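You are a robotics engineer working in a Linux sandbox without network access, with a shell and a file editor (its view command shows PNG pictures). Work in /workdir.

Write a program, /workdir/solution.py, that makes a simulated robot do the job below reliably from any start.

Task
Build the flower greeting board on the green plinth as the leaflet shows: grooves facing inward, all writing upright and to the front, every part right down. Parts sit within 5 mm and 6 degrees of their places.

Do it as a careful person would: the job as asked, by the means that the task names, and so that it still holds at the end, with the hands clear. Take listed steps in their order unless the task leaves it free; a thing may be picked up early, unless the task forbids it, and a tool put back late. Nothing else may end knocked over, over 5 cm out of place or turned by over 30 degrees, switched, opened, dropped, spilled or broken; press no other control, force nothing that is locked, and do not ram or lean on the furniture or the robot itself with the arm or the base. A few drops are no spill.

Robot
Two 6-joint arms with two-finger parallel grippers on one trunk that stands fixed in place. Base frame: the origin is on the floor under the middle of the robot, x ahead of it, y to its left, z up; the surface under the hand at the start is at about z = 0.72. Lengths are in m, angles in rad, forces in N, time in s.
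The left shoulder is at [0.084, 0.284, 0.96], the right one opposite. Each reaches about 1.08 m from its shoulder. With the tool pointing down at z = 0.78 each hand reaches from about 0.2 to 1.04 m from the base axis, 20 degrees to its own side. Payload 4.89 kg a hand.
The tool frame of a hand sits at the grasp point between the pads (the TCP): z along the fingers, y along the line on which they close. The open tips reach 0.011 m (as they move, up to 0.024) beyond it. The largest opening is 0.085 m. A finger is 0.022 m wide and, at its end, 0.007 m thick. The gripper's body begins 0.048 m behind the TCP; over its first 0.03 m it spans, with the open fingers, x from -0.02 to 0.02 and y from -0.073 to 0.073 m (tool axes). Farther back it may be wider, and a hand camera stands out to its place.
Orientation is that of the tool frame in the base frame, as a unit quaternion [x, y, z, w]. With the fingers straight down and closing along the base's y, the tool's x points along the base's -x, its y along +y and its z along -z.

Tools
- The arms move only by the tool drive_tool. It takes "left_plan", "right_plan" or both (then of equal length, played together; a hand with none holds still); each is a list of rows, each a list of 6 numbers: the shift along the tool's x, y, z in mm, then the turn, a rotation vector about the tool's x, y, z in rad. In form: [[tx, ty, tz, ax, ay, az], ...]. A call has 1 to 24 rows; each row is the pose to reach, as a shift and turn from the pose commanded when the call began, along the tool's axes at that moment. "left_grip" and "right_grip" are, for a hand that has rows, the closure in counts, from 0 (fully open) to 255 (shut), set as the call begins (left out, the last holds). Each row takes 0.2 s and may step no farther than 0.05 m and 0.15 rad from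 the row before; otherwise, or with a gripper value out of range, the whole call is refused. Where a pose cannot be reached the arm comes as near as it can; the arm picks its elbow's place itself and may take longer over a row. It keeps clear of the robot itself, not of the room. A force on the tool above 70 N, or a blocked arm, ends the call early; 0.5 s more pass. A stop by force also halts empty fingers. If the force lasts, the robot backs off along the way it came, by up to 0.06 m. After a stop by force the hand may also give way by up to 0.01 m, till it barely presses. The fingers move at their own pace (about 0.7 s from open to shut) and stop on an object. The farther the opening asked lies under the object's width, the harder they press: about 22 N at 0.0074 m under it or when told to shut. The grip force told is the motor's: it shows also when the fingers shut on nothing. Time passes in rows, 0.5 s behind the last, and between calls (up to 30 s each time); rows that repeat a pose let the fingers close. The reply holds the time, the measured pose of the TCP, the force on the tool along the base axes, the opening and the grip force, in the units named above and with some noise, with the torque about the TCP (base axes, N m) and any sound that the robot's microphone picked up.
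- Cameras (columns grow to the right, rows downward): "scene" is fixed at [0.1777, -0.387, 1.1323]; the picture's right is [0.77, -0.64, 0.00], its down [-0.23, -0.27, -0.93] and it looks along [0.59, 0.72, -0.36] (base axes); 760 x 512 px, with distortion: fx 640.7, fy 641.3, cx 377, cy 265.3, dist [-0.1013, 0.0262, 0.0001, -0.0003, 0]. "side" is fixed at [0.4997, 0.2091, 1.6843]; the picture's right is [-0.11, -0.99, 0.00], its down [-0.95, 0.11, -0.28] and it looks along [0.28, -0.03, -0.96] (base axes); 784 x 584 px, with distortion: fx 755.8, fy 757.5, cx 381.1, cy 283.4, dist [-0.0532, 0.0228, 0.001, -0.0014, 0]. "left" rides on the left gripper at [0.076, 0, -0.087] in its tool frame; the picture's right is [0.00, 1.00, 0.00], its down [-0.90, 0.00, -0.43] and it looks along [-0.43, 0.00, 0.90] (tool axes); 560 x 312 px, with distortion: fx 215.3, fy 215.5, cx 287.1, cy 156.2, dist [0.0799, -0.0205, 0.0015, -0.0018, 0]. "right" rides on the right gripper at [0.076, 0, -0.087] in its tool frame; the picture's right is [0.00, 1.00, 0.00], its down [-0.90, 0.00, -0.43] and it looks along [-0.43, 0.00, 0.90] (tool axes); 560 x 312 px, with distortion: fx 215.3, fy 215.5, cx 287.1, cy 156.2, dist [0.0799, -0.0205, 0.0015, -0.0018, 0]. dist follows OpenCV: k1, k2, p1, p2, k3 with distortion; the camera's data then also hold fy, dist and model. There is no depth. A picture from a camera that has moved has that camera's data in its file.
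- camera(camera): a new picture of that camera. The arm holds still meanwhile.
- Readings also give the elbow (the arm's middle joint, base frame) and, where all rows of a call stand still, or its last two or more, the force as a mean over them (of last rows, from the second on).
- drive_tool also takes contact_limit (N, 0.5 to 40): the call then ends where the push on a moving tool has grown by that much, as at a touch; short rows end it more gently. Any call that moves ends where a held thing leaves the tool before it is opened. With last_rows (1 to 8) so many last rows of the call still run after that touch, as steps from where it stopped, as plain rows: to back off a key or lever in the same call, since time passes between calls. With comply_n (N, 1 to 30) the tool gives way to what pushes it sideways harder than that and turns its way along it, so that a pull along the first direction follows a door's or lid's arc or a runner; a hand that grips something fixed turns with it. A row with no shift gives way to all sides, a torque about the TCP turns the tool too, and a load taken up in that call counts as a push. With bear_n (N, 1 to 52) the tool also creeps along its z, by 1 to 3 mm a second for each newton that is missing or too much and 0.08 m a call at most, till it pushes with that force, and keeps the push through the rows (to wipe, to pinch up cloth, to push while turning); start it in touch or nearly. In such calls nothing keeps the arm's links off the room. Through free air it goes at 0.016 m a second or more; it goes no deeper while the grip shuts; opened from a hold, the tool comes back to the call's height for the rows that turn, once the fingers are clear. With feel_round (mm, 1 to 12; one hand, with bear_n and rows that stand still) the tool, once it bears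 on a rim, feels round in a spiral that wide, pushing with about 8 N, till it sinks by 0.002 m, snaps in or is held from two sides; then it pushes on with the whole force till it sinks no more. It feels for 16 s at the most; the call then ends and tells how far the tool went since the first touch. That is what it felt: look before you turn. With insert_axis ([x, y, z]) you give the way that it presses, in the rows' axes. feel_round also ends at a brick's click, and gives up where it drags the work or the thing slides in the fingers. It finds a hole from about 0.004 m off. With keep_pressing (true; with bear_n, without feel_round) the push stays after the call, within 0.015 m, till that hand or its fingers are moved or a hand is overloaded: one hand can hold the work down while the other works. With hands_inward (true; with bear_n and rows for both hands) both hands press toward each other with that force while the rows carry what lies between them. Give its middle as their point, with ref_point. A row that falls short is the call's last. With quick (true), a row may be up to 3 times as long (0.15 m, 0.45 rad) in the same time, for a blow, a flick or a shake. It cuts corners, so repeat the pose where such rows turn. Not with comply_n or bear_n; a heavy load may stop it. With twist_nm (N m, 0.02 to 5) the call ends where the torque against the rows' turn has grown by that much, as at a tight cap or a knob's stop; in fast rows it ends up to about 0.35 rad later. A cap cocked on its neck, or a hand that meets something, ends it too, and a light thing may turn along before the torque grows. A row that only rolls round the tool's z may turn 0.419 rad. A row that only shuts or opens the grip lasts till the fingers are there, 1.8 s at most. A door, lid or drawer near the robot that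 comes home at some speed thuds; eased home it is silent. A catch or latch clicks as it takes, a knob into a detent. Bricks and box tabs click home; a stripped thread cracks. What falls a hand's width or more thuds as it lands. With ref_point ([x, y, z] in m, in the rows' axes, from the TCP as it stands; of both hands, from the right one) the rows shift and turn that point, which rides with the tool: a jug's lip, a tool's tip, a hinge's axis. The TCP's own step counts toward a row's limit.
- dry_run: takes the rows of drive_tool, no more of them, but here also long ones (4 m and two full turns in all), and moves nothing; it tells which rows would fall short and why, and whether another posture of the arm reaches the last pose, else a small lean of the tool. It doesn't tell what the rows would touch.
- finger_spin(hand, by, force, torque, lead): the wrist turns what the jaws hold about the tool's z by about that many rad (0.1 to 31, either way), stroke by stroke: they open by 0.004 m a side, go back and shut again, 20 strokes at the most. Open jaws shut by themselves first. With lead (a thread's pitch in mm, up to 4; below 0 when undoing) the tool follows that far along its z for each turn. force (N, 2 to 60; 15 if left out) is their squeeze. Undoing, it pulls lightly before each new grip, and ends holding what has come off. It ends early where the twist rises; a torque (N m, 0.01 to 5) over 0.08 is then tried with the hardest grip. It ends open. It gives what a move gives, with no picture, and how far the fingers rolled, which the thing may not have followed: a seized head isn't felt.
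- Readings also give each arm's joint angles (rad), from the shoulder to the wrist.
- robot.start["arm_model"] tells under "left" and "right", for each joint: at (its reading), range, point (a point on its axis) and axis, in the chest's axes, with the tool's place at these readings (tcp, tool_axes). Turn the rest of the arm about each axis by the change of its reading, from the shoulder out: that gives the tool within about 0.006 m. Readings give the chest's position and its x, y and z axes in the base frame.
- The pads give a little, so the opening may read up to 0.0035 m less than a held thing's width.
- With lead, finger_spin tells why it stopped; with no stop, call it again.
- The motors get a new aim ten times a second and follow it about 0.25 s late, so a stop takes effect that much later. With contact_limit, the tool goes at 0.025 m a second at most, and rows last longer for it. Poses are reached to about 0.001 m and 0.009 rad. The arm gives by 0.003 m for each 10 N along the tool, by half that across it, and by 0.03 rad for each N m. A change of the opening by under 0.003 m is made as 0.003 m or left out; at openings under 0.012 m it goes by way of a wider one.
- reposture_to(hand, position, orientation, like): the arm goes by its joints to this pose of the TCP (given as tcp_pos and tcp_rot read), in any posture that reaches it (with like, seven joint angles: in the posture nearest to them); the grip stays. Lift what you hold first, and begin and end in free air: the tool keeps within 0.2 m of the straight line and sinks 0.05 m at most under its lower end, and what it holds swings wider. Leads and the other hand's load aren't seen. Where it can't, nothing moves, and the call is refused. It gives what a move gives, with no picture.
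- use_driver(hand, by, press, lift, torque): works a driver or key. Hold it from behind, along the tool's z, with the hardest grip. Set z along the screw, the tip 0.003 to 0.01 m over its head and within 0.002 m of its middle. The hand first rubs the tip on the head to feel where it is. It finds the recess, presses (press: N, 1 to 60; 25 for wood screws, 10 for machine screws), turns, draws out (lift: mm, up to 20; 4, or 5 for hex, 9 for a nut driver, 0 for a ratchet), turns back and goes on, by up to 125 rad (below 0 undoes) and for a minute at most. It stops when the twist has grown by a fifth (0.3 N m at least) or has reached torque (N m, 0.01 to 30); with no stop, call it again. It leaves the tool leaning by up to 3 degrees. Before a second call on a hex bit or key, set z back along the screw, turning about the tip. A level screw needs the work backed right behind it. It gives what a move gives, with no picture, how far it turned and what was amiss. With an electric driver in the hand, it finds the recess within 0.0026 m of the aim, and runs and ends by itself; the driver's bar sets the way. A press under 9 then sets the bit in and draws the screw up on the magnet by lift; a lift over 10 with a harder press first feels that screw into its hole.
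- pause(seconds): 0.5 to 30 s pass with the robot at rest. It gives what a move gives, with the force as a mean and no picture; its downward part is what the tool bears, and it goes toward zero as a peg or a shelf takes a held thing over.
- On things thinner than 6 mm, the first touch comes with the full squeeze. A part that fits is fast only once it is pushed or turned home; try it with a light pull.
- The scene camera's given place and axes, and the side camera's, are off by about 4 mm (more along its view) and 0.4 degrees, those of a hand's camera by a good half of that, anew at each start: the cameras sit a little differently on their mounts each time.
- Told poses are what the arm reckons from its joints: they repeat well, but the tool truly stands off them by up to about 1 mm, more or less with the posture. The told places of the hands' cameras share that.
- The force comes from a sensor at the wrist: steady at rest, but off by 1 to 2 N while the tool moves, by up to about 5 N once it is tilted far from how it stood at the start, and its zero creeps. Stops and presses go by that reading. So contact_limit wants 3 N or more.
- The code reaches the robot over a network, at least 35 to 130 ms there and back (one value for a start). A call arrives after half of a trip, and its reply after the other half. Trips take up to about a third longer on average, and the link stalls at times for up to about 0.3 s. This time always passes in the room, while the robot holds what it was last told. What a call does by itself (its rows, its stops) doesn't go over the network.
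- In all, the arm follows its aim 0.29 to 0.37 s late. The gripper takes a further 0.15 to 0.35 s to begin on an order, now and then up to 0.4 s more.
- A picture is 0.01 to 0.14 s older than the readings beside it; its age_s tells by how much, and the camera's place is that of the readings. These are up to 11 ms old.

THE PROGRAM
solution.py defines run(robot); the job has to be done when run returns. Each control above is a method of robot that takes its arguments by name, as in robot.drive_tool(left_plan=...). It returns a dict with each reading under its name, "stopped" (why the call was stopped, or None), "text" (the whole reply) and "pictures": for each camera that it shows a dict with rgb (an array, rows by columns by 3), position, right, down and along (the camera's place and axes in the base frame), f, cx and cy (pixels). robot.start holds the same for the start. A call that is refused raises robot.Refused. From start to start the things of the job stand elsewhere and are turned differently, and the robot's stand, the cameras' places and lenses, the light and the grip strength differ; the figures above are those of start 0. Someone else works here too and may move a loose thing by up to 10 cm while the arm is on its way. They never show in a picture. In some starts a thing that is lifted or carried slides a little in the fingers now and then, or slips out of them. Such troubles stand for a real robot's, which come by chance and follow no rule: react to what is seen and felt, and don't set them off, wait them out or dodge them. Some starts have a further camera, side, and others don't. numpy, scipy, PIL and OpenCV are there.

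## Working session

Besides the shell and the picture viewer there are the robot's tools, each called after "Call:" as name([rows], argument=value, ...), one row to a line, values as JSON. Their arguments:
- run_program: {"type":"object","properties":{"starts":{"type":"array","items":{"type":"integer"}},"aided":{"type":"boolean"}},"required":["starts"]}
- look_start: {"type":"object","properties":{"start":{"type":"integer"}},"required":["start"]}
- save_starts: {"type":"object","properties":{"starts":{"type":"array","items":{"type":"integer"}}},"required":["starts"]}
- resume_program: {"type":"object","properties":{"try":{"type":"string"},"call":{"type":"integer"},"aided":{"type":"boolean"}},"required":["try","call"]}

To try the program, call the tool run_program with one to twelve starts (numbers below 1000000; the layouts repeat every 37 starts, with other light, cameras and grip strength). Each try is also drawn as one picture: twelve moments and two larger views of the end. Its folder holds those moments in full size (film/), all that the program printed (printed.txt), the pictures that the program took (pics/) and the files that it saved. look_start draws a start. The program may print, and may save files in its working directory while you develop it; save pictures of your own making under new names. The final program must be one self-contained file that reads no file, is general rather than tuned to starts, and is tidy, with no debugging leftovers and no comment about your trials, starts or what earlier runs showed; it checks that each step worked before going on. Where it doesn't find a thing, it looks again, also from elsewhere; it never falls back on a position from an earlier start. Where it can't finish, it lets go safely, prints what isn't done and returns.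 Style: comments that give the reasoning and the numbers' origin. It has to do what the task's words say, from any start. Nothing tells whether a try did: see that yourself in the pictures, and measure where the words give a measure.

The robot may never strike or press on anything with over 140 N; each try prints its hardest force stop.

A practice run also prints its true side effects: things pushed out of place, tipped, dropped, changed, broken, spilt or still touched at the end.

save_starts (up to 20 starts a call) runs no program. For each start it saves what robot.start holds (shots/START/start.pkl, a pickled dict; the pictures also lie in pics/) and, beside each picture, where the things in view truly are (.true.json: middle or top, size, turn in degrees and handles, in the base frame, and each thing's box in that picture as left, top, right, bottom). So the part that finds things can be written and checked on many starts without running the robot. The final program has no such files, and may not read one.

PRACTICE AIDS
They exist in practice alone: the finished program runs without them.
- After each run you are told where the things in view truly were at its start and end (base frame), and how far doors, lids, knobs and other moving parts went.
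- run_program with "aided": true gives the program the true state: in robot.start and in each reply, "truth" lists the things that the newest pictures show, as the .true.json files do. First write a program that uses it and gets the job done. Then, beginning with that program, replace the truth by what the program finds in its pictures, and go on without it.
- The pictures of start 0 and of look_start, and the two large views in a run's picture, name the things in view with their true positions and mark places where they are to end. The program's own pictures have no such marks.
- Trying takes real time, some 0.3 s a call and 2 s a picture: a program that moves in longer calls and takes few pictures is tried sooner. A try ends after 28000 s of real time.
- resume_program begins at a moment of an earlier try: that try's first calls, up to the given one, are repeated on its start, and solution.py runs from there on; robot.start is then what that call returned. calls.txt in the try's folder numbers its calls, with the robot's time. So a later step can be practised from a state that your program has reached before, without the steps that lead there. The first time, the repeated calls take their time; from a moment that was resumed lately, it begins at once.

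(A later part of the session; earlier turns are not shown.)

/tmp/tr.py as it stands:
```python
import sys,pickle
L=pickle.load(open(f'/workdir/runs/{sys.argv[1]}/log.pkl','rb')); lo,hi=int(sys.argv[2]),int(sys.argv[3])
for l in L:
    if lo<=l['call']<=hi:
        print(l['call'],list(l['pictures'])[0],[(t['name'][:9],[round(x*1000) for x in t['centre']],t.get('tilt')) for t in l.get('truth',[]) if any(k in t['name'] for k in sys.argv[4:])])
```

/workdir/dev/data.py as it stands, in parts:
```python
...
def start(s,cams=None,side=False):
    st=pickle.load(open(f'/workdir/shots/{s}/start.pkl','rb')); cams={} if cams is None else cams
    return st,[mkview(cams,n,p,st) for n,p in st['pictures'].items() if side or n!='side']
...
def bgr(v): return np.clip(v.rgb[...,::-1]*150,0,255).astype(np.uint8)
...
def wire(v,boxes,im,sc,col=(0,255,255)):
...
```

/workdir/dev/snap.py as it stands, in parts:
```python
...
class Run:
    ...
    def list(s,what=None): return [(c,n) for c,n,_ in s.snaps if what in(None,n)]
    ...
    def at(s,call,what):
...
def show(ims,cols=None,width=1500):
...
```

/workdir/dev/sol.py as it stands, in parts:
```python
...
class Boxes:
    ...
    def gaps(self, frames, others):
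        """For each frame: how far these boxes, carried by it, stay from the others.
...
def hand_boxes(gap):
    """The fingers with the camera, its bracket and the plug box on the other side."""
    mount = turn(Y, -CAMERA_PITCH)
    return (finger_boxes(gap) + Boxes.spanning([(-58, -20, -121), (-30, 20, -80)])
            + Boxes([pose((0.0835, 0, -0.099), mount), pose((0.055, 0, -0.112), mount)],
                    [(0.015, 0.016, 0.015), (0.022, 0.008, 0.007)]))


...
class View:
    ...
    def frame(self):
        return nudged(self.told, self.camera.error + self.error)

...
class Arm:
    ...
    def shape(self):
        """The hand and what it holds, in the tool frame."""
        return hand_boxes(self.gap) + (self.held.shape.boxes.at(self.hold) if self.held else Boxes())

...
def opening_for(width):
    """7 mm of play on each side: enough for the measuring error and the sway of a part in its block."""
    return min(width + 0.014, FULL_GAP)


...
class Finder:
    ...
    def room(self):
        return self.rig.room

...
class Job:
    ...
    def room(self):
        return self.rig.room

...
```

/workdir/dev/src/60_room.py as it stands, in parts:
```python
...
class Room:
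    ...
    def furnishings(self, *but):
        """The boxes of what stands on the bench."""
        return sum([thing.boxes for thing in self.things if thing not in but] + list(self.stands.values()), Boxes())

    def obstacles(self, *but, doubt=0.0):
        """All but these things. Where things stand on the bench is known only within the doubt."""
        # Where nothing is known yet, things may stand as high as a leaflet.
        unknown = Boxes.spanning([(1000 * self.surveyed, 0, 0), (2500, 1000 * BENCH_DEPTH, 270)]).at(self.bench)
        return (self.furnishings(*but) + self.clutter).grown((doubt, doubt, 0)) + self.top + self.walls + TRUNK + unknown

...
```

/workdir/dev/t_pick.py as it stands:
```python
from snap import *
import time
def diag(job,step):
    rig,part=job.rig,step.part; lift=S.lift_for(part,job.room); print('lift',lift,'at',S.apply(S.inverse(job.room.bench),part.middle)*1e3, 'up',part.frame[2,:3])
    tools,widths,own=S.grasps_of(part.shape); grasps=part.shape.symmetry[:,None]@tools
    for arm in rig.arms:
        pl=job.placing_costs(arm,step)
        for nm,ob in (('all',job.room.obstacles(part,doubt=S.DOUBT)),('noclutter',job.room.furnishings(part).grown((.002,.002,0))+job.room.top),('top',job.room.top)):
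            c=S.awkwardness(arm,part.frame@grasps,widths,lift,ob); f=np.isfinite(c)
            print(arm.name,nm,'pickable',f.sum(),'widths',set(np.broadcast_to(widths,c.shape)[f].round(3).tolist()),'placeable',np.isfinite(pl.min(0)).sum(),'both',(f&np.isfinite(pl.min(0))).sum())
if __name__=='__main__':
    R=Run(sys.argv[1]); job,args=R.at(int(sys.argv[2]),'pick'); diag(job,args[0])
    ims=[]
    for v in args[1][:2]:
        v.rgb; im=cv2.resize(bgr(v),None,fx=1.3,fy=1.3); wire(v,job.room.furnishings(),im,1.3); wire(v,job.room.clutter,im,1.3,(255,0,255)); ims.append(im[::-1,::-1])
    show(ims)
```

View /workdir/v.png

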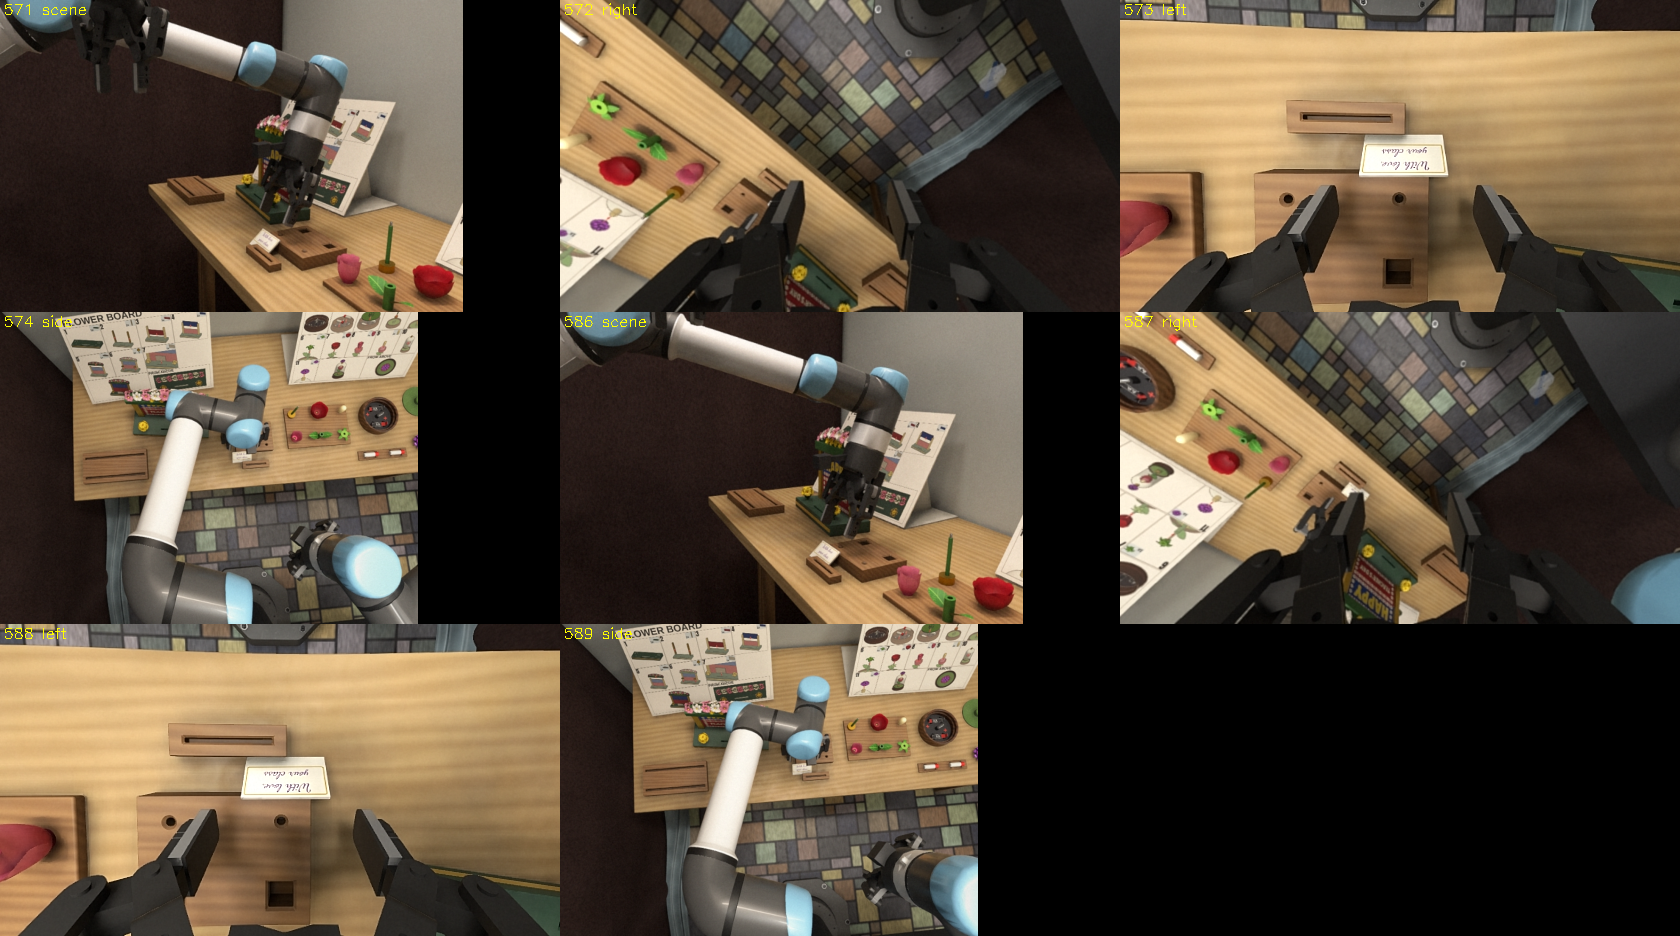

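```bash
cd /workdir/dev; export PYTHONPATH=.:$PYTHONPATH; cat > /tmp/a.py <<'E'
from snap import *
R=Run('023_start126'); job,args=R.at(575,'close_on'); arm,part,g,w=args
tool=part.frame@g; print(tool[:3,3],tool[:3,2])
hb=S.hand_boxes(S.opening_for(w)); print('gap',hb.gaps(tool[None],job.room.obstacles(part)))
j2,a2=R.at(567,'pick'); ims=[]
for v in a2[1][:3]:
    v.rgb; im=cv2.resize(bgr(v),None,fx=1.3,fy=1.3); wire(v,job.room.furnishings(),im,1.3); wire(v,job.room.clutter,im,1.3,(255,0,255)); ims.append(im[::-1,::-1])
show(ims)
print([ (t.shape.name,(t.middle*1e3).round()) for t in job.room.things])
for t in R.L[0].get('truth',R.start.get('truth')): print(t['name'],t['centre'],t.get('size'),t['yaw'])
E
python /tmp/a.py; sed -n 1,95p src/60_room.py
```

```text
[0.71 0.04 0.75] [-0.37 -0.   -0.93]
gap [0.01]
[('leaflet', array([1033.,  326.,  853.])), ('leaflet', array([1035., -360.,  853.])), ('plinth', array([835., 261., 734.])), ('post', array([868., 358., 813.])), ('post', array([842., 160., 813.])), ('red panel', array([855., 259., 781.])), ('blue panel', array([855., 259., 847.])), ('crown', array([855., 259., 913.])), ('posy', array([819., 352., 756.])), ('posy', array([796., 178., 756.])), ('name card', array([697.,  39., 734.]))]
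green plinth [0.834, 0.26, 0.734] [0.25, 0.1, 0.028] -97.0
red lettered panel [0.668, 0.455, 0.759] [0.192, 0.005, 0.066] -90.0
blue lettered panel [0.732, 0.455, 0.759] [0.192, 0.005, 0.066] -90.0
gold grooved post [0.785, 0.035, 0.812] [0.018, 0.018, 0.173] -180.0
yellow posy [0.905, -0.043, 0.748] [0.036, 0.034, 0.056] -118.0
gold grooved post [0.785, -0.045, 0.812] [0.018, 0.018, 0.173] -180.0
yellow posy [0.621, 0.01, 0.748] [0.036, 0.034, 0.056] -171.0
pink flower crown [0.73, 0.207, 0.751] [0.236, 0.032, 0.062] -88.0
white name card [0.67, -0.005, 0.745] [0.064, 0.003, 0.04] -90.0
narrow pink petal cup [0.745, -0.142, 0.749] [0.036, 0.036, 0.038] -90.0
sleeve with two leaves [0.745, -0.225, 0.747] [0.082, 0.024, 0.034] -90.0
stem with a brass nut [0.827, -0.142, 0.772] [0.026, 0.026, 0.085] -90.0
wide red petal cup [0.827, -0.23, 0.747] [0.055, 0.055, 0.034] -90.0
pale green calyx [0.745, -0.312, 0.738] [0.044, 0.046, 0.015] -90.0
cream light bud [0.827, -0.31, 0.752] [0.018, 0.018, 0.044] -90.0
flower board leaflet [1.032, 0.325, 0.853] [0.42, 0.193, 0.265] -87.0


# ---------------------------------------------------------------------------------------- the room

BENCH_DEPTH = 0.543
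SIDE_WALL = 0.083  # the wall's distance from the bench's left end; the back wall stands at its edge


def bench_corner(views):
    """The frame at the bench's front left corner (x along it, y into it), from where wood shows."""
    cell = 0.005
    base = np.stack(np.meshgrid(np.arange(-0.2, 1.3, cell), np.arange(-1.1, 1.1, cell), [BENCH_Z]), -1)[:, :, 0]
    wood, seen = np.zeros((2, *base.shape[:2]))
    for view in views:
        row, column, shown = view.locate(base)
        lit = ramp(view.rgb[row, column, 1], 0.35, 0.55)  # the bench's edge and legs are darker
        wood += view.layer("wood")[row, column] * lit * shown
        seen += shown
    # Only at the bench's own height do most views agree on wood, and over more than thin streaks.
    points, bins = base[ndimage.binary_opening(wood > 0.6 * seen, np.ones((3, 3)))], np.arange(-2, 2, cell)

    def edge(way):
        """The line across this way that has most wood in the 0.08 m behind it, and none before it."""
        before = np.r_[0, np.histogram(points @ way, bins)[0].cumsum()]
        worth = before[16:] - 3 * before[:-16]
        return worth.max(), bins[worth.argmax()]

    (area, front), heading = max((edge(turn(Z, heading)[:, 0]), heading)
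                                 for heading in np.radians(np.arange(-70, 70, 0.5)))
    if area * cell ** 2 < 0.01:
        raise Trouble("the bench is not in sight")
    axes = turn(Z, heading - QUARTER)
    return pose(axes @ (np.percentile(points @ axes[:, 0], 0.3), front, BENCH_Z), axes)


class Room:
    """Everything that the arms must keep clear of."""

    def __init__(self, bench):
        self.bench, self.things, self.stands, self.clutter = bench, [], {}, Boxes()
        depth, wall = 1000 * BENCH_DEPTH, -1000 * SIDE_WALL
        self.top = Boxes.spanning([(0, 0, -700), (2500, depth, 0)]).at(bench)
        self.walls = Boxes.spanning([(wall - 300, -2000, -700), (wall, depth, 1500)],
                                    [(wall, depth, 0), (2500, depth + 300, 1500)]).at(bench)
        self.surveyed = 0.0  # how far along the bench all things are known

    def furnishings(self, *but):
        """The boxes of what stands on the bench."""
        return sum([thing.boxes for thing in self.things if thing not in but] + list(self.stands.values()), Boxes())

    def obstacles(self, *but, doubt=0.0):
        """All but these things. Where things stand on the bench is known only within the doubt."""
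        # Where nothing is known yet, things may stand as high as a leaflet.
        unknown = Boxes.spanning([(1000 * self.surveyed, 0, 0), (2500, 1000 * BENCH_DEPTH, 270)]).at(self.bench)
        return (self.furnishings(*but) + self.clutter).grown((doubt, doubt, 0)) + self.top + self.walls + TRUNK + unknown

    def stand_of(self, thing):
        """The block that a thing stands in, if it is upright at the height for that; blocks are square to the bench."""
        standing = thing.upright and thing.frame[2, 3] < BENCH_Z + 0.012
        return thing.shape.stand.at(pose(thing.frame[:3, 3], self.bench[:3, :3])) if standing else Boxes()

    def scatter(self, count=250000):
        """Random points over the bench as far as the arms reach, most of them low."""
        shares = np.random.default_rng(2).random((count, 3)) ** (1, 1, 2.5)
        return apply(self.bench, shares * (1.2, BENCH_DEPTH, 0.18) + (0, 0, 0.002))

    def note_clutter(self, views):
        """Boxes for other things: where two views show something unknown on the bench and none bare wood."""
        cell, heights = 0.012, np.arange(0.008, 0.2, 0.012)
        grid = np.stack(np.meshgrid(np.arange(0, 1.2, cell), np.arange(0, BENCH_DEPTH, cell), heights), -1)
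        points, known = apply(self.bench, grid), self.furnishings().grown(0.008)
        apart_from_known = known.distance(points[:, :, 0]) > 0.02  # what is nearer is their shadow, or their error
        filled, bare = np.zeros(grid.shape[:3], int), np.zeros(grid.shape[:3], bool)
        for view in views:
            other = ndimage.binary_opening(view.layer("wood") < 0.3, np.ones((2, 2)))
            on_bench = view.ranges(self.top.grown((-0.01, -0.01, 0))) < view.ranges(known + self.walls)
            row, column, shown = view.locate(points)
            # Widened by half a cell (4 pixels from the survey's height), so that thin things count.
            filled += shown & ndimage.binary_dilation(other & on_bench & (view.robot_ranges > 8), iterations=4)[row, column]
            bare |= shown & on_bench[row, column] & ~ndimage.binary_dilation(other, iterations=4)[row, column]
        standing = np.logical_and.accumulate(~bare, axis=2) & (filled >= 2) & apart_from_known[..., None]
        tops = ndimage.maximum_filter((standing * (heights + cell / 2)).max(2), 2)[1::2, 1::2]  # 2 x 2 to a box
        places = np.dstack([grid[1::2, 1::2, 0, :2] - cell / 2, tops / 2])[tops > 0]
        self.clutter = Boxes([pose(p) for p in places], [(cell, cell, p[2]) for p in places]).at(self.bench)

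    def clear_away(self, thing):
        """Drops the clutter that has turned out to be this thing."""
        keep = thing.boxes.distance(self.clutter.frames[:, :3, 3]) > 0.02
        self.clutter = Boxes(self.clutter.frames[keep], self.clutter.halves[keep])


class Search:
    """Looks for a shape by colour: that pose is best whose faces cover most of their own colours.

    `freedom` is 0 for a thing that stands upright, 1 for one at rest in any way, 2 for one that may lean.
```

View /workdir/v.png

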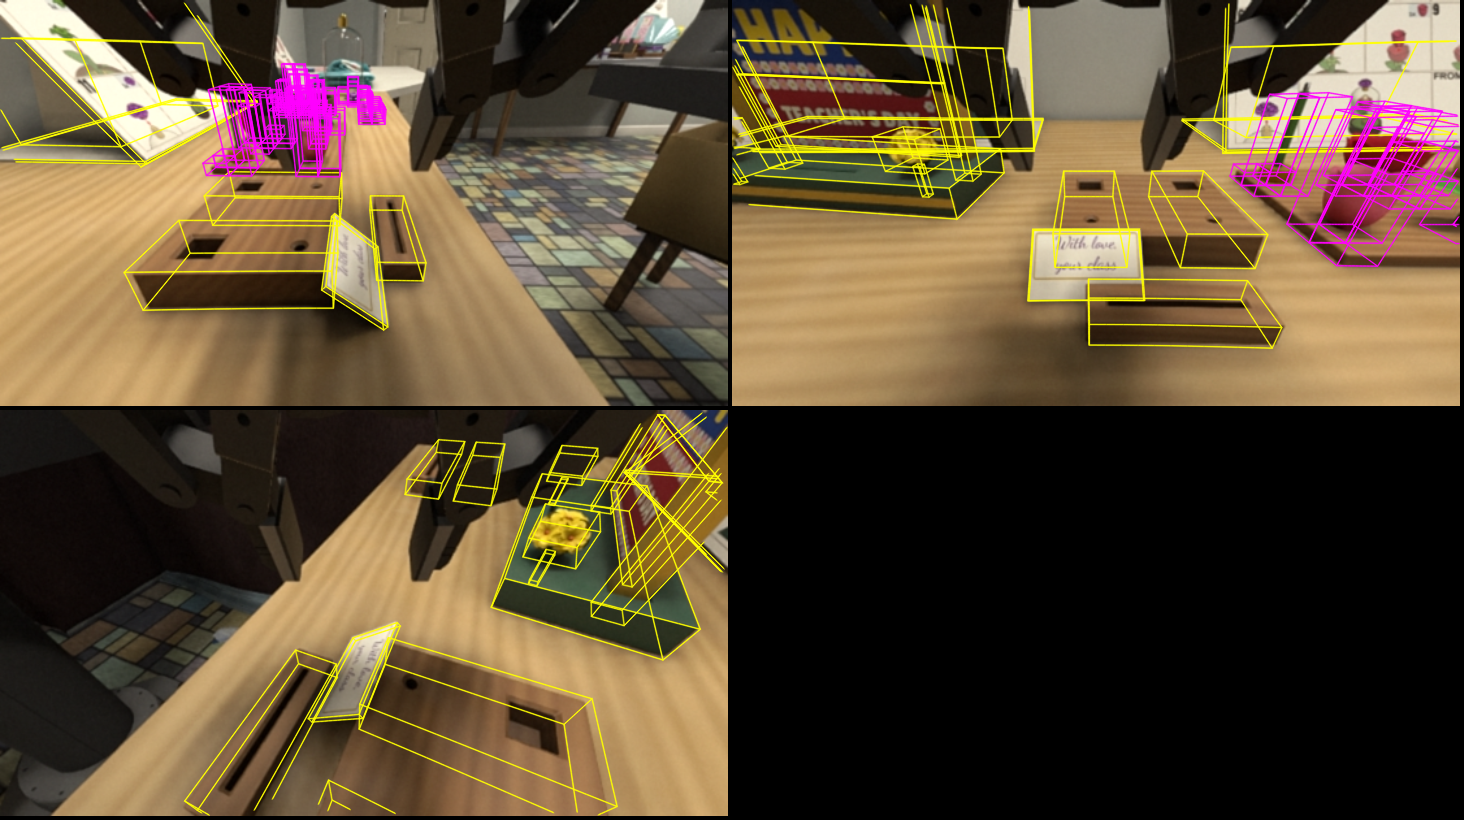

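```bash
cd /workdir/dev; grep -n "stand" src/*.py | grep -v "^src/60_room.py:.*standing" | cut -c1-220; cat src/85_find.py; sed -n '/^class Thing/,$p' src/40_shapes.py
```

```text
src/20_arm_shape.py:12:    """How far the finger tips stand beyond the TCP: they swing on 57 mm links, 24 mm when shut."""
src/40_shapes.py:42:        """Points some 4 mm apart on the edges, as rows: place, the piece of edge that each stands for, both
src/40_shapes.py:64:    stand:    the wooden block that it stands in, in the kit
src/40_shapes.py:67:    def __init__(self, name, solids, boxes, rests, likeness=(), symmetry=(), hollows=(), grips=(), stand=Boxes()):
src/40_shapes.py:68:        self.name, self.solids, self.boxes, self.grips, self.stand = name, solids, boxes, grips, stand
src/40_shapes.py:87:def flat_part(name, size, colours, grips, stand):
src/40_shapes.py:91:                 likeness=[turn(axis, np.pi) for axis in (Z, Y, X)], grips=grips, stand=Boxes.spanning(stand))
src/40_shapes.py:101:STAND_FLOOR = 0.006  # m; parts stand this far above the bench in their blocks
src/40_shapes.py:119:             stand=Boxes.spanning([(-23, -76, -6), (23, 23, 20)]))
src/50_fit.py:183:    shown = (squareness(view, thing.frame, marks, blockers) > 0) & (marks[..., 2] > shape.stand.highest + 2 * step)
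src/60_room.py:6:SIDE_WALL = 0.083  # the wall's distance from the bench's left end; the back wall stands at its edge
src/60_room.py:40:        self.bench, self.things, self.stands, self.clutter = bench, [], {}, Boxes()
src/60_room.py:48:        """The boxes of what stands on the bench."""
src/60_room.py:49:        return sum([thing.boxes for thing in self.things if thing not in but] + list(self.stands.values()), Boxes())
src/60_room.py:52:        """All but these things. Where things stand on the bench is known only within the doubt."""
src/60_room.py:53:        # Where nothing is known yet, things may stand as high as a leaflet.
src/60_room.py:57:    def stand_of(self, thing):
src/60_room.py:58:        """The block that a thing stands in, if it is upright at the height for that; blocks are square to the bench."""
src/60_room.py:95:    `freedom` is 0 for a thing that stands upright, 1 for one at rest in any way, 2 for one that may lean.
src/60_room.py:129:        sunk = np.outer(frames[:, 2, 2] > 0.98, patches[:, 2] < self.shape.stand.highest)
src/60_room.py:166:        in_stand = len(self.shape.stand.frames) * (frames[:, 2, 2] > 0.98)
src/60_room.py:167:        floors = np.c_[BENCH_Z + STAND_FLOOR * in_stand, tops]
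src/60_room.py:188:        fit([resting(thing, self.freedom == 2)], self.views, self.blockers + self.room.stand_of(thing))
src/60_room.py:205:    """The belief about a thing at rest: what stands may sway in its block, what lies on a face is level."""
src/70_arm.py:192:        """For a peg that stands on the rim of its hole: feels round 4 mm wide, and pushes it home with 10 N."""
src/80_grasp.py:66:    """How far a part has to rise till it is clear of what it stands in."""
src/85_find.py:36:        """Maps the bench from on high: its edges, the leaflets, these things, and whatever else stands there."""
src/85_find.py:47:                    self.room.stands[thing] = self.room.stand_of(thing)
src/85_find.py:124:        in_block = thing in self.room.stands and thing in self.room.things and self.room.stands[thing].highest > 0
src/85_find.py:143:        block = self.room.stand_of(thing)
src/85_find.py:144:        if in_block and block.highest and self.room.stands[thing].distance(thing.frame[:3, 3]) < 0:
src/85_find.py:145:            self.room.stands[thing] = block
src/90_job.py:177:        """Their tops may stand some 5 mm off, more than a groove or the crown takes up. It needs looks from


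# ------------------------------------------------------------------------------ keeping track of things

FOUND = 0.45  # share of its outline that a true find shows at the least
SURE = 0.6    # the straight edges of other things can make up nearly this much
SWAY = (0.002, 0.002, 0.003, 0.03, 0.03, 0.03)  # for fit(): how far a part may be off once it was measured


def viewing_distance(shape):
    """Near enough for about 1 mm a pixel, far enough to hold the whole thing."""
    return 0.14 + 0.4 * shape.length


class Finder:
    """Finds and measures the things on the bench."""

    def __init__(self, rig):
        self.rig, self.doubted = rig, []

    @property
    def room(self):
        return self.rig.room

    def overview(self, above=0.0):
        """Three pictures each of four stretches of the bench, which reach as far as the arms do.
        One of the three is from the front, which the flat parts face."""
        views, bench, arms = [], self.room.bench, [arm for arm in self.rig.arms if not arm.held]
        for along in (0.16, 0.36, 0.56, 0.76):
            corners = apply(bench, [(along + dx, 0.17 + dy, 0.02) for dx in (-0.1, 0.1) for dy in (-0.12, 0.12)])
            front = self.rig.looks_at(1, corners, 0.4, arms, facing=[unit(Z - bench[:3, 1])], above=above)
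            views += front + self.rig.looks_at(2, corners, 0.4, arms, front, above=above)
        return views

    def survey(self, things):
        """Maps the bench from on high: its edges, the leaflets, these things, and whatever else stands there."""
        views = []
        for freedom in (0, 0, 1):  # each round adds pictures from other places
            views += self.overview()
            self.rig.room = Room(bench_corner(self.rig.first_views + views))
            leaflets = [Thing(LEAFLET, np.eye(4)) for _ in range(2)]  # this kit's, and the next one's
            for thing in leaflets + things:
                found = Search(thing, views[-18:], self.room, freedom).candidates(self.room.scatter())
                if found and found[0].match() > FOUND - 0.05:
                    thing.frame, thing.shown = found[0].frame, found[0].shown
                    self.room.things.append(thing)
                    self.room.stands[thing] = self.room.stand_of(thing)
            if all(thing in self.room.things for thing in leaflets[:1] + things):
                break
        self.room.note_clutter(views)
        self.room.surveyed = 0.95

    def guesses(self, thing, height):
        """Where the thing may be: where it was, then round about there, then anywhere on the bench.
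        Till it is found, the hands keep above the height that it may have."""
        last = thing.middle
        around = last * (1, 1, 0) + [(dx, dy, BENCH_Z + 0.02) for dx in (-0.1, 0.1) for dy in (-0.1, 0.1)]
        if thing in self.room.things:
            yield thing.frame
        for widely in (False, True):
            arms = [arm for arm in self.rig.arms if not arm.held]
            views = self.overview(height) if widely else self.rig.looks_at(3, around, 0.33, arms, above=height)
            found = [each for freedom in ((0,) if thing.shape.steady else (1, 2)) if views
                     for each in Search(thing, views, self.room, freedom).candidates(self.room.scatter())[:2]]
            found.sort(key=lambda each: 0.4 * np.linalg.norm(each.middle - last) - each.match())
            for i, each in enumerate(found):
                if each.match() > 0.25 and all(np.linalg.norm(each.middle - other.middle) > 0.03 for other in found[:i]):
                    yield each.frame

    def recognise(self, thing, views):
        """Measures the thing in close views, trusting the belief only for where to search. Returns whether
        it is there. Of two poses that fit about as well, the one with less freedom is taken."""
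        near = thing.middle + self.rig.random.uniform(-1, 1, (40000, 3)) * (0.03 + 0.6 * thing.shape.length)
        found = []
        for freedom, charge in enumerate((0, 0.03, 0.08)[:1 if thing.shape.steady else 3]):
            search = Search(thing, views, self.room, freedom)
            own = [search.fitted(thing.frame)] if freedom == 2 or freedom == 0 and thing.upright else []
            found += [(each.match() - charge, each) for each in own + search.candidates(near[near[:, 2] > BENCH_Z], 2)]
        best = max(found, key=lambda pair: pair[0])[1]
        thing.frame, thing.shown = best.frame, best.shown
        return thing.match() > FOUND and not any(thing.belied_by([view], 0.22) for view in views)

    def has_moved(self, thing, before, views):
        """After a fit: whether the views belie the thing's place. A place is doubted once only, since
        a poor view would otherwise hold the job up for good."""
        if not thing.belied_by(views) or any(apart(before, frame)[0] < 0.005 for frame in self.doubted):
            return False
        self.doubted.append(before)
        thing.frame = before
        return True

    def look_closely(self, thing, count, earlier=(), facing=()):
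        return self.rig.looks_at(count, thing.points, viewing_distance(thing.shape),
                                 [arm for arm in self.rig.arms if not arm.held], earlier, facing=facing, ignoring=[thing])

    def tell_sides(self, thing, views, belief):
        """Turns the thing's frame to its true likeness. While several are in doubt, the faces that would
        bear their marks are looked at; the pictures are added to the views."""
        blockers = self.room.furnishings(thing)
        for looks_left in (2, 1, 0):
            scores, frames = side_scores(thing, views, blockers)
            thing.frame, in_doubt = frames[scores.argmax()], frames[scores > scores.max() - 0.15]
            thing.sides_known = len(in_doubt) == 1
            normals = [normal for normal in in_doubt[:, :3, :3] @ thing.shape.marks[0, 0, 3:6] if normal[2] > -0.5]
            if thing.sides_known or not normals or not looks_left:
                return
            views += self.look_closely(thing, 1, facing=normals)
            fit([belief()], views, blockers)

    def read_print(self, thing, views):
        """For a printed part at first sight: the kit holds it upright, most likely facing out."""
        blockers = self.room.furnishings(thing)
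        turns = sorted(thing.frame @ thing.shape.likeness,
                       key=lambda frame: -3 * frame[2, 2] - frame[:3, 1] @ self.room.bench[:3, 1])
        for thing.frame in turns[:2]:
            views += self.look_closely(thing, 1, facing=[-thing.frame[:3, 1]])
            fit([resting(thing)], views, blockers)
            if learn_print(thing, views, blockers):
                return
        thing.frame, thing.sides_known = turns[0], True

    def find(self, thing, height=None):
        """Measures the thing from close by, searching for it if it has moved. Returns the pictures."""
        in_block = thing in self.room.stands and thing in self.room.things and self.room.stands[thing].highest > 0
        finds = []
        for thing.frame in self.guesses(thing, height or thing.shape.size[2] + 0.02):
            if thing not in self.room.things:
                self.room.things.append(thing)
            views = self.look_closely(thing, 3)
            if views and self.recognise(thing, views):
                finds.append((thing.match(), thing.frame, thing.shown, views))
            self.room.things.remove(thing)
            if finds and finds[-1][0] > SURE:
                break
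        if not finds:
            raise Trouble(f"the {thing.shape.name} is nowhere to be seen")
        _, thing.frame, thing.shown, views = max(finds, key=lambda each: each[0])
        self.room.things.append(thing)
        if len(thing.shape.marks):
            self.tell_sides(thing, views, lambda: (thing, thing.frame, SWAY))
        elif len(thing.shape.likeness) > 1:
            self.read_print(thing, views)
        block = self.room.stand_of(thing)
        if in_block and block.highest and self.room.stands[thing].distance(thing.frame[:3, 3]) < 0:
            self.room.stands[thing] = block
        self.room.clear_away(thing)
        return views
class Thing:
    """A part and where it is believed to be."""

    def __init__(self, shape, frame):
        self.shape, self.frame = shape, frame
        self.sides_known = len(shape.likeness) == 1
        self.shown = {}  # set by fit(): the outline's tally under each view's name

    @property
    def middle(self):
        return apply(self.frame, self.shape.middle)

    @property
    def boxes(self):
        return self.shape.boxes.at(self.frame)

    @property
    def upright(self):
        return self.frame[2, 2] > 0.98

    @property
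    def points(self):
        return apply(self.frame, self.shape.patches[::5, :3])

    def match(self):
        """The share of its outline that the views show. A short piece matches by chance more easily,
        so each view is charged a few points."""
        found, due, *_ = np.transpose(list(self.shown.values()))
        return found.sum() / (due.sum() + 8 + np.minimum(due, 3).sum())

    def belied_by(self, views, share=0.3):
        """Whether these views show less than that share of its outline, or of its ends."""
        found, due, ends_found, ends_due = np.sum([self.shown[view.name] for view in views], axis=0)
        return found < share * due - 4 or ends_found < 0.15 * ends_due - 2
```

```bash
cd /workdir/dev; export PYTHONPATH=.:$PYTHONPATH; awk '/STEP red panel/{f=1} f' ../runs/023_start127/debug.txt | grep -v sides | cut -c1-170 | head -60; python - <<'E'
from snap import *
R=Run('023_start127'); print(R.list('pick'),R.list('nudge'))
E
```

```text
 120  256s STEP red panel
 129  270s  posts ['[-100.5 20.1]', '[100.6 20.2]'] ['err[1.2 0.9 0.6] yaw', 'err[0.5 -0.2 0.5] ya'] pl 0.90
 137  287s  recognise red panel True 0.92 ri96/98 ri75/76 le74/75 e40/48 err[-0.4 0.0 0.2] yaw -0.2 tilt 0.3/0
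 139  291s  found red panel True 4 err[-0.6 0.2 0.3] yaw -0.2 tilt 0.3/0
 149  314s  closed left gap 4.9 tcp [1 0 58] z [-0.13 0.00 -0.99] look /75 sc22/25 ri6/7 le88/88 si12/12 e69/81 err[0.1 0.2 0.4] yaw -0.2 tilt 0.5/0
 151  324s   INJECTED drop red panel [766 170 977]
 151  324s  ! drive the red panel slipped out of the left hand
 152  327s STEP red panel
 162  347s  posts ['[-100.6 20.7]', '[100.8 20.3]'] ['err[1.4 0.5 0.5] yaw', 'err[0.2 -0.9 0.5] ya'] pl 0.90
 174  371s  recognise red panel True 0.94 le88/88 le108/108 le79/81 e31/33 err[0.8 0.2 -1.1] yaw 179.8 tilt 112.6/68
 178  381s  found red panel False 5 err[0.9 -0.1 -0.4] yaw 180.0 tilt 112.7/68
 184  394s  recognise board True 0.91 le237/241 le217/246 le185/201 e138/160 at[801 153 810] tilt 0.0
 184  394s  found board True 3 at[801 153 810] tilt 0.0
 190  406s  recognise blue panel True 0.92 le73/76 le93/93 le72/74 e38/45 err[0.7 -0.5 0.3] yaw -0.2 tilt 0.4/0
 193  414s  found blue panel True 4 err[0.6 -0.4 0.5] yaw -0.2 tilt 0.6/0
 199  424s  recognise posy True 0.74 le24/30 le39/45 le42/50 e24/36 err[1.2 0.3 0.2] yaw -177.0 tilt 85.5/86
 199  424s  found posy True 3 err[1.2 0.3 0.2] yaw -177.0 tilt 85.5/86
 199  424s  ! attempt forced nudge
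 199  424s STEP red panel
 207  439s  posts ['[-100.7 20.3]', '[100.7 20.1]'] ['err[1.4 0.4 0.5] yaw', 'err[0.5 -0.9 0.5] ya'] pl 0.89
 213  449s  recognise red panel True 0.90 le104/104 le107/108 le85/99 e35/44 err[1.2 0.5 -0.9] yaw 180.0 tilt 112.5/68
 218  464s  found red panel False 5 err[1.3 0.4 -0.3] yaw -180.0 tilt 112.6/68
 225  485s  recognise board True 0.90 le207/235 le239/254 le218/230 e281/294 at[801 153 810] tilt 0.0
 225  485s  found board True 3 at[801 153 810] tilt 0.0
 231  494s  recognise blue panel True 0.91 le74/74 le64/64 le71/74 e43/47 err[0.7 -0.5 0.4] yaw -0.2 tilt 0.5/0
 231  494s  found blue panel True 3 err[0.7 -0.5 0.4] yaw -0.2 tilt 0.5/0
 239  517s  recognise posy True 0.74 ri39/52 le45/52 le39/46 e32/54 err[0.5 0.7 0.2] yaw -177.7 tilt 86.0/86
 239  517s  found posy True 3 err[0.5 0.7 0.2] yaw -177.7 tilt 86.0/86
 243  533s   felt 4 short [0.4 -0.0 2.5] F [0.1, -0.1, 0.8]
 246  543s  NUDGED [10.2 99.3 -0.2]
 246  543s  ! pick no hand could take the red panel where it was
 248  550s STEP red panel
 258  567s  posts ['[-100.3 20.3]', '[100.6 20.3]'] ['err[1.4 0.2 0.5] yaw', 'err[0.7 -0.6 0.5] ya'] pl 0.89
 267  596s  recognise red panel True 0.94 ri111/112 le91/91 le96/97 e69/71 err[0.4 -0.5 -0.8] yaw -0.2 tilt 68.6/69
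 269  600s  found red panel False 4 err[0.5 -0.3 -0.8] yaw -0.2 tilt 68.5/69
 275  613s  recognise board True 0.88 le209/240 le228/260 le221/229 e285/298 at[801 154 810] tilt 0.0
 275  613s  found board True 3 at[801 154 810] tilt 0.0
 281  623s  recognise blue panel True 0.91 le74/75 le64/65 le73/74 e44/48 err[1.0 -0.6 0.2] yaw -0.2 tilt 0.2/0
 281  623s  found blue panel True 3 err[1.0 -0.6 0.2] yaw -0.2 tilt 0.2/0
 289  645s  recognise posy True 0.81 le56/63 le48/52 le41/47 e31/43 err[1.5 0.5 0.5] yaw -177.0 tilt 86.2/86
 289  645s  found posy True 3 err[1.5 0.5 0.5] yaw -177.0 tilt 86.2/86
 293  661s   felt 4 short [-0.1 -0.1 3.6] F [-0.4, -0.4, 0.5]
 295  667s  NUDGED [-7.8 -18.0 -0.2]
 295  667s  ! pick no hand could take the red panel where it was
 297  674s STEP red panel
 306  689s  posts ['[-100.7 20.3]', '[100.6 20.1]'] ['err[1.4 0.5 0.5] yaw', 'err[0.4 -0.7 0.5] ya'] pl 0.89
 313  704s  recognise red panel True 0.92 le107/111 le92/92 le92/96 e47/52 err[1.2 -0.3 -0.6] yaw 0.1 tilt 68.4/69
 317  713s  found red panel False 5 err[1.2 0.2 -0.5] yaw 0.2 tilt 68.3/69
 323  726s  recognise board True 0.89 le210/233 le233/260 le214/226 e285/296 at[801 154 810] tilt 0.0
 323  726s  found board True 3 at[801 154 810] tilt 0.0
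 330  744s  recognise blue panel True 0.92 le70/70 le70/71 le70/70 e25/32 err[1.0 -0.5 0.5] yaw -0.3 tilt 0.4/0
 330  744s  found blue panel True 3 err[1.0 -0.5 0.5] yaw -0.3 tilt 0.4/0
 336  756s  recognise posy True 0.78 le52/60 le45/51 le41/47 e34/50 err[2.1 0.1 0.4] yaw -177.3 tilt 85.5/86
 336  756s  found posy True 3 err[2.1 0.1 0.4] yaw -177.3 tilt 85.5/86
 340  774s   felt 4 short [0.4 0.6 3.3] F [-0.2, -0.2, 1.1]
 343  785s  NUDGED [11.8 99.3 0.7]
 343  785s  ! pick no hand could take the red panel where it was
 345  791s STEP red panel
 353  805s  posts ['[-100.5 20.2]', '[100.7 19.7]'] ['err[1.5 0.2 0.5] yaw', 'err[0.2 -1.0 0.5] ya'] pl 0.90
 361  825s  recognise red panel True 0.93 ri107/111 le93/93 le117/119 e54/71 err[0.1 0.3 -1.0] yaw 0.0 tilt 69.0/69
[(59, 'pick'), (95, 'pick'), (139, 'pick'), (218, 'pick'), (269, 'pick'), (317, 'pick'), (365, 'pick'), (402, 'pick'), (449, 'pick')] [(239, 'nudge'), (289, 'nudge'), (336, 'nudge'), (378, 'nudge'), (420, 'nudge'), (469, 'nudge')]
```

```bash
cd /workdir/dev; export PYTHONPATH=.:$PYTHONPATH; for c in 218 269 449; do python t_pick.py 023_start127 $c; cp ../v.png /tmp/p$c.png; done; python - <<'E'
import cv2,numpy as np
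ims=[cv2.imread(f'/tmp/p{c}.png') for c in (218,269,449)]
cv2.imwrite('/workdir/v.png',np.vstack(ims))
E
python /tmp/tr.py 023_start127 150 480 red | awk '{k=$3$4$5$6$7$8; if(k!=p)print; p=k}'; sed -n '/^def flat_part/,/^class Thing/p' src/40_shapes.py
```

```text
lift 0.060000000000000005 at [315.33 168.73  13.74] up [ 0.    0.92 -0.38]
left all pickable 0 widths set() placeable 77 both 0
left noclutter pickable 0 widths set() placeable 77 both 0
left top pickable 0 widths set() placeable 77 both 0
right all pickable 0 widths set() placeable 0 both 0
right noclutter pickable 0 widths set() placeable 0 both 0
right top pickable 0 widths set() placeable 0 both 0
lift 0.065 at [222.92 180.15  12.23] up [0.   0.93 0.37]
left all pickable 0 widths set() placeable 75 both 0
left noclutter pickable 0 widths set() placeable 75 both 0
left top pickable 0 widths set() placeable 75 both 0
right all pickable 0 widths set() placeable 0 both 0
right noclutter pickable 0 widths set() placeable 0 both 0
right top pickable 0 widths set() placeable 0 both 0
lift 0.05 at [323.14 175.05   1.75] up [-0.    1.   -0.01]
left all pickable 0 widths set() placeable 76 both 0
left noclutter pickable 0 widths set() placeable 76 both 0
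left top pickable 14 widths {0.066} placeable 76 both 0
right all pickable 0 widths set() placeable 0 both 0
right noclutter pickable 0 widths set() placeable 0 both 0
right top pickable 10 widths {0.066} placeable 0 both 0
154 left [('red lette', [719, 176, 734], 68), ('blue lett', [682, 355, 759], 0)]
250 left [('red lette', [732, 269, 733], 69), ('blue lett', [682, 355, 759], 0)]
299 left [('red lette', [730, 255, 733], 69), ('blue lett', [682, 355, 759], 0)]
347 left [('red lette', [742, 350, 733], 69), ('blue lett', [682, 355, 759], 0), ('wide red ', [777, -330, 747], 0)]
388 left [('red lette', [735, 260, 722], 90), ('blue lett', [682, 355, 759], 0), ('wide red ', [777, -330, 747], 0)]
431 left [('red lette', [725, 169, 722], 90), ('blue lett', [682, 355, 759], 0)]
def flat_part(name, size, colours, grips, stand):
    span = np.multiply(size, (-0.5, -0.5, 0)), np.multiply(size, (0.5, 0.5, 1))
    return Shape(name, [Solid(block(*span), *colours)], Boxes.spanning(span),
                 [UPRIGHT, turn(X, QUARTER), turn(X, -QUARTER), turn(Y, QUARTER)],
                 likeness=[turn(axis, np.pi) for axis in (Z, Y, X)], grips=grips, stand=Boxes.spanning(stand))


# Sizes in mm, measured in the hand cameras' pictures.
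UPRIGHT, QUARTER = np.eye(3), np.pi / 2
PLINTH_TOP = 28
SOCKET_X, SOCKET_Y, SOCKET_DEPTH = 100, 20, 22
HOLE_X, HOLE_Y, HOLE_DEPTH = 88, -28, 20
SLOT_Y, SLOT_DEPTH = -30, 10
POST_LENGTH, PANEL_HEIGHT, CROWN_DEPTH = 173, 66, 16
STAND_FLOOR = 0.006  # m; parts stand this far above the bench in their blocks

PLINTH_SPAN = (-125, -50, 0), (125, 50, PLINTH_TOP)
PLINTH = Shape("plinth", [Solid(block(*PLINTH_SPAN), "teal")], Boxes.spanning(PLINTH_SPAN),
               [UPRIGHT], likeness=[turn(Z, np.pi)],
               hollows=[((side * SOCKET_X + dx, SOCKET_Y + dy, PLINTH_TOP), Z, (0, 19, 0))
                        for side in (-1, 1) for dx in (-5, 5) for dy in (-5, 5)]
               + [((x, SLOT_Y, PLINTH_TOP), Z, (0, 10, 0)) for x in range(-25, 26, 10)])
# The gold stripe along its foot passes for the lower edge, so the long lower edges are left out.
PLINTH.edges = PLINTH.edges[(PLINTH.edges[:, 2] > 0) | (PLINTH.edges[:, 3] == 0)]

# A post's groove is in its +x face and runs from end to end.
POST = Shape("post", [Solid(block((-9, -9, 3), (9, 9, POST_LENGTH - 3))
                            + block((-7.5, -7.5, 0), (7.5, 7.5, POST_LENGTH)), "gold")],
             Boxes.spanning([(-9, -9, 0), (9, 9, POST_LENGTH)]), [UPRIGHT, turn(X, QUARTER)],
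             likeness=[turn(Z, quarters * QUARTER) for quarters in (1, 2, 3)], symmetry=[turn(X, np.pi)],
             hollows=[((9, 0, z), X, (0, side * 5.5, 0)) for z in range(15, 165, 10) for side in (-1, 1)],
             grips=[((0, 0, z), axis, 18, cost) for z, cost in ((155, 0), (125, 0.1), (90, 0.2)) for axis in (X, Y)],
             stand=Boxes.spanning([(-23, -76, -6), (23, 23, 20)]))
# Its chamfered ends mirror the room, which blurs their edges.
POST.edges[abs(POST.edges[:, 5]) < 0.0035, 12] = 0.0015

# A panel is pinched at its top edge; one that lies flat can only be taken across its edges.
PANEL_GRIPS = ([((x, 0, 48), Y, 5, abs(x) / 100) for x in (-60, -30, 0, 30, 60)]
               + [((x, 0, PANEL_HEIGHT / 2), Z, PANEL_HEIGHT, 0.5 + abs(x) / 100) for x in range(-75, 76, 25)])
RED_PANEL, BLUE_PANEL = (flat_part(colour + " panel", (192, 5, PANEL_HEIGHT), (colour, "pale"), PANEL_GRIPS,
                                   [(-109, -23, -6), (109, 23, 14)]) for colour in ("red", "blue"))
for panel in (RED_PANEL, BLUE_PANEL):  # a border of flowers, 12 mm wide, runs along the front's long edges
    panel.edges[panel.edges[:, 3] != 0, 15] = COLOURS.index("petal")
    panel.patches = panel.patches[(panel.patches[:, 4] > -0.9) | (abs(panel.patches[:, 2] - panel.middle[2]) < 0.02)]
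# In front of the board the hand has no room to pinch the card's faces, so it is set in by its ends.
CARD = flat_part("name card", (64, 3, 40), ["white"],
                 [((0, 0, 31), X, 64, 0), ((0, -6, 29), X, 64, 0.5), ((0, 0, 20), X, 64, 0.2), ((0, 0, 20), Z, 40, 0.5)]
                 + [((x, 0, z), Y, 3, 0.3) for x, z in ((0, 28), (0, 10), (-20, 20), (20, 20))],
                 [(-42, -14, -5), (42, 14, 9)])

ARCH = [(x, side * half, z) for x in np.linspace(-116, 116, 9) for side in (-1, 1)
        for half, z in ((14, 22), (15, 52 - 22 * (x / 116) ** 2), (6, 60 - 22 * (x / 116) ** 2))]
CROWN = Shape("crown", [Solid(ARCH, "petal", rough=0.002), Solid(block((-118, -16, 0), (118, 16, 22)), "leaf")],
              Boxes.spanning(*([(-x, -16, 0), (x, 16, z)] for x, z in ((118, 46), (95, 54), (66, 58), (42, 62)))),
              [UPRIGHT, turn(X, QUARTER)], symmetry=[turn(Z, np.pi)],
              grips=[((x, 0, 18), Y, 32, x / 60) for x in (0, 30, 55, 80)]
              + [((x, 0, height / 2), Z, height, 1 + x / 60) for x, height in ((0, 62), (30, 60), (55, 57), (80, 52))])
CROWN.colours |= {"white", "gold"}

POSY = Shape("posy", [Solid(lathe((13, 32), (17, 37), (16.5, 45), (12, 52), (5, 55)), "gold", rough=0.001),
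                      Solid(lathe((3, 25), (13, 32)), "leaf", rough=0.001),
                      Solid(lathe((1.8, 0), (3, 2.5), (3, 25)), "leaf")],
             Boxes.spanning([(-3, -3, 0), (3, 3, 28)], [(-16, -16, 28), (16, 16, 55)]),
             [turn(X, tilt) for tilt in (0, 0, 1.3, 1.6, 1.9, 2.3, np.pi)],
             symmetry=[turn(Z, sixteenths * np.pi / 8) for sixteenths in range(1, 16)],
             grips=[((0, 0, 42), X, 34, 0), ((0, 0, 11), X, 6, 2)])

# A leaflet is a sheet that leans back by 0.5 rad on a base plate.
SHEET = [(x, y + thickness, z) for x in (-210, 210) for y, z in ((0, 0), (147, 265)) for thickness in (0, 3)]
LEAFLET = Shape("leaflet", [Solid(SHEET, "white"), Solid(block((-210, 3, 0), (210, 193, 2)), "white")],
                Boxes([pose((0, 0.078, 0.131), turn(X, -0.506))], [(0.21, 0.004, 0.152)])
                + Boxes.spanning([(-210, 0, 0), (210, 193, 3)], [(-150, 70, 0), (150, 193, 120)]), [UPRIGHT])
LEAFLET.colours |= {"pale", "petal"}


class Thing:
```

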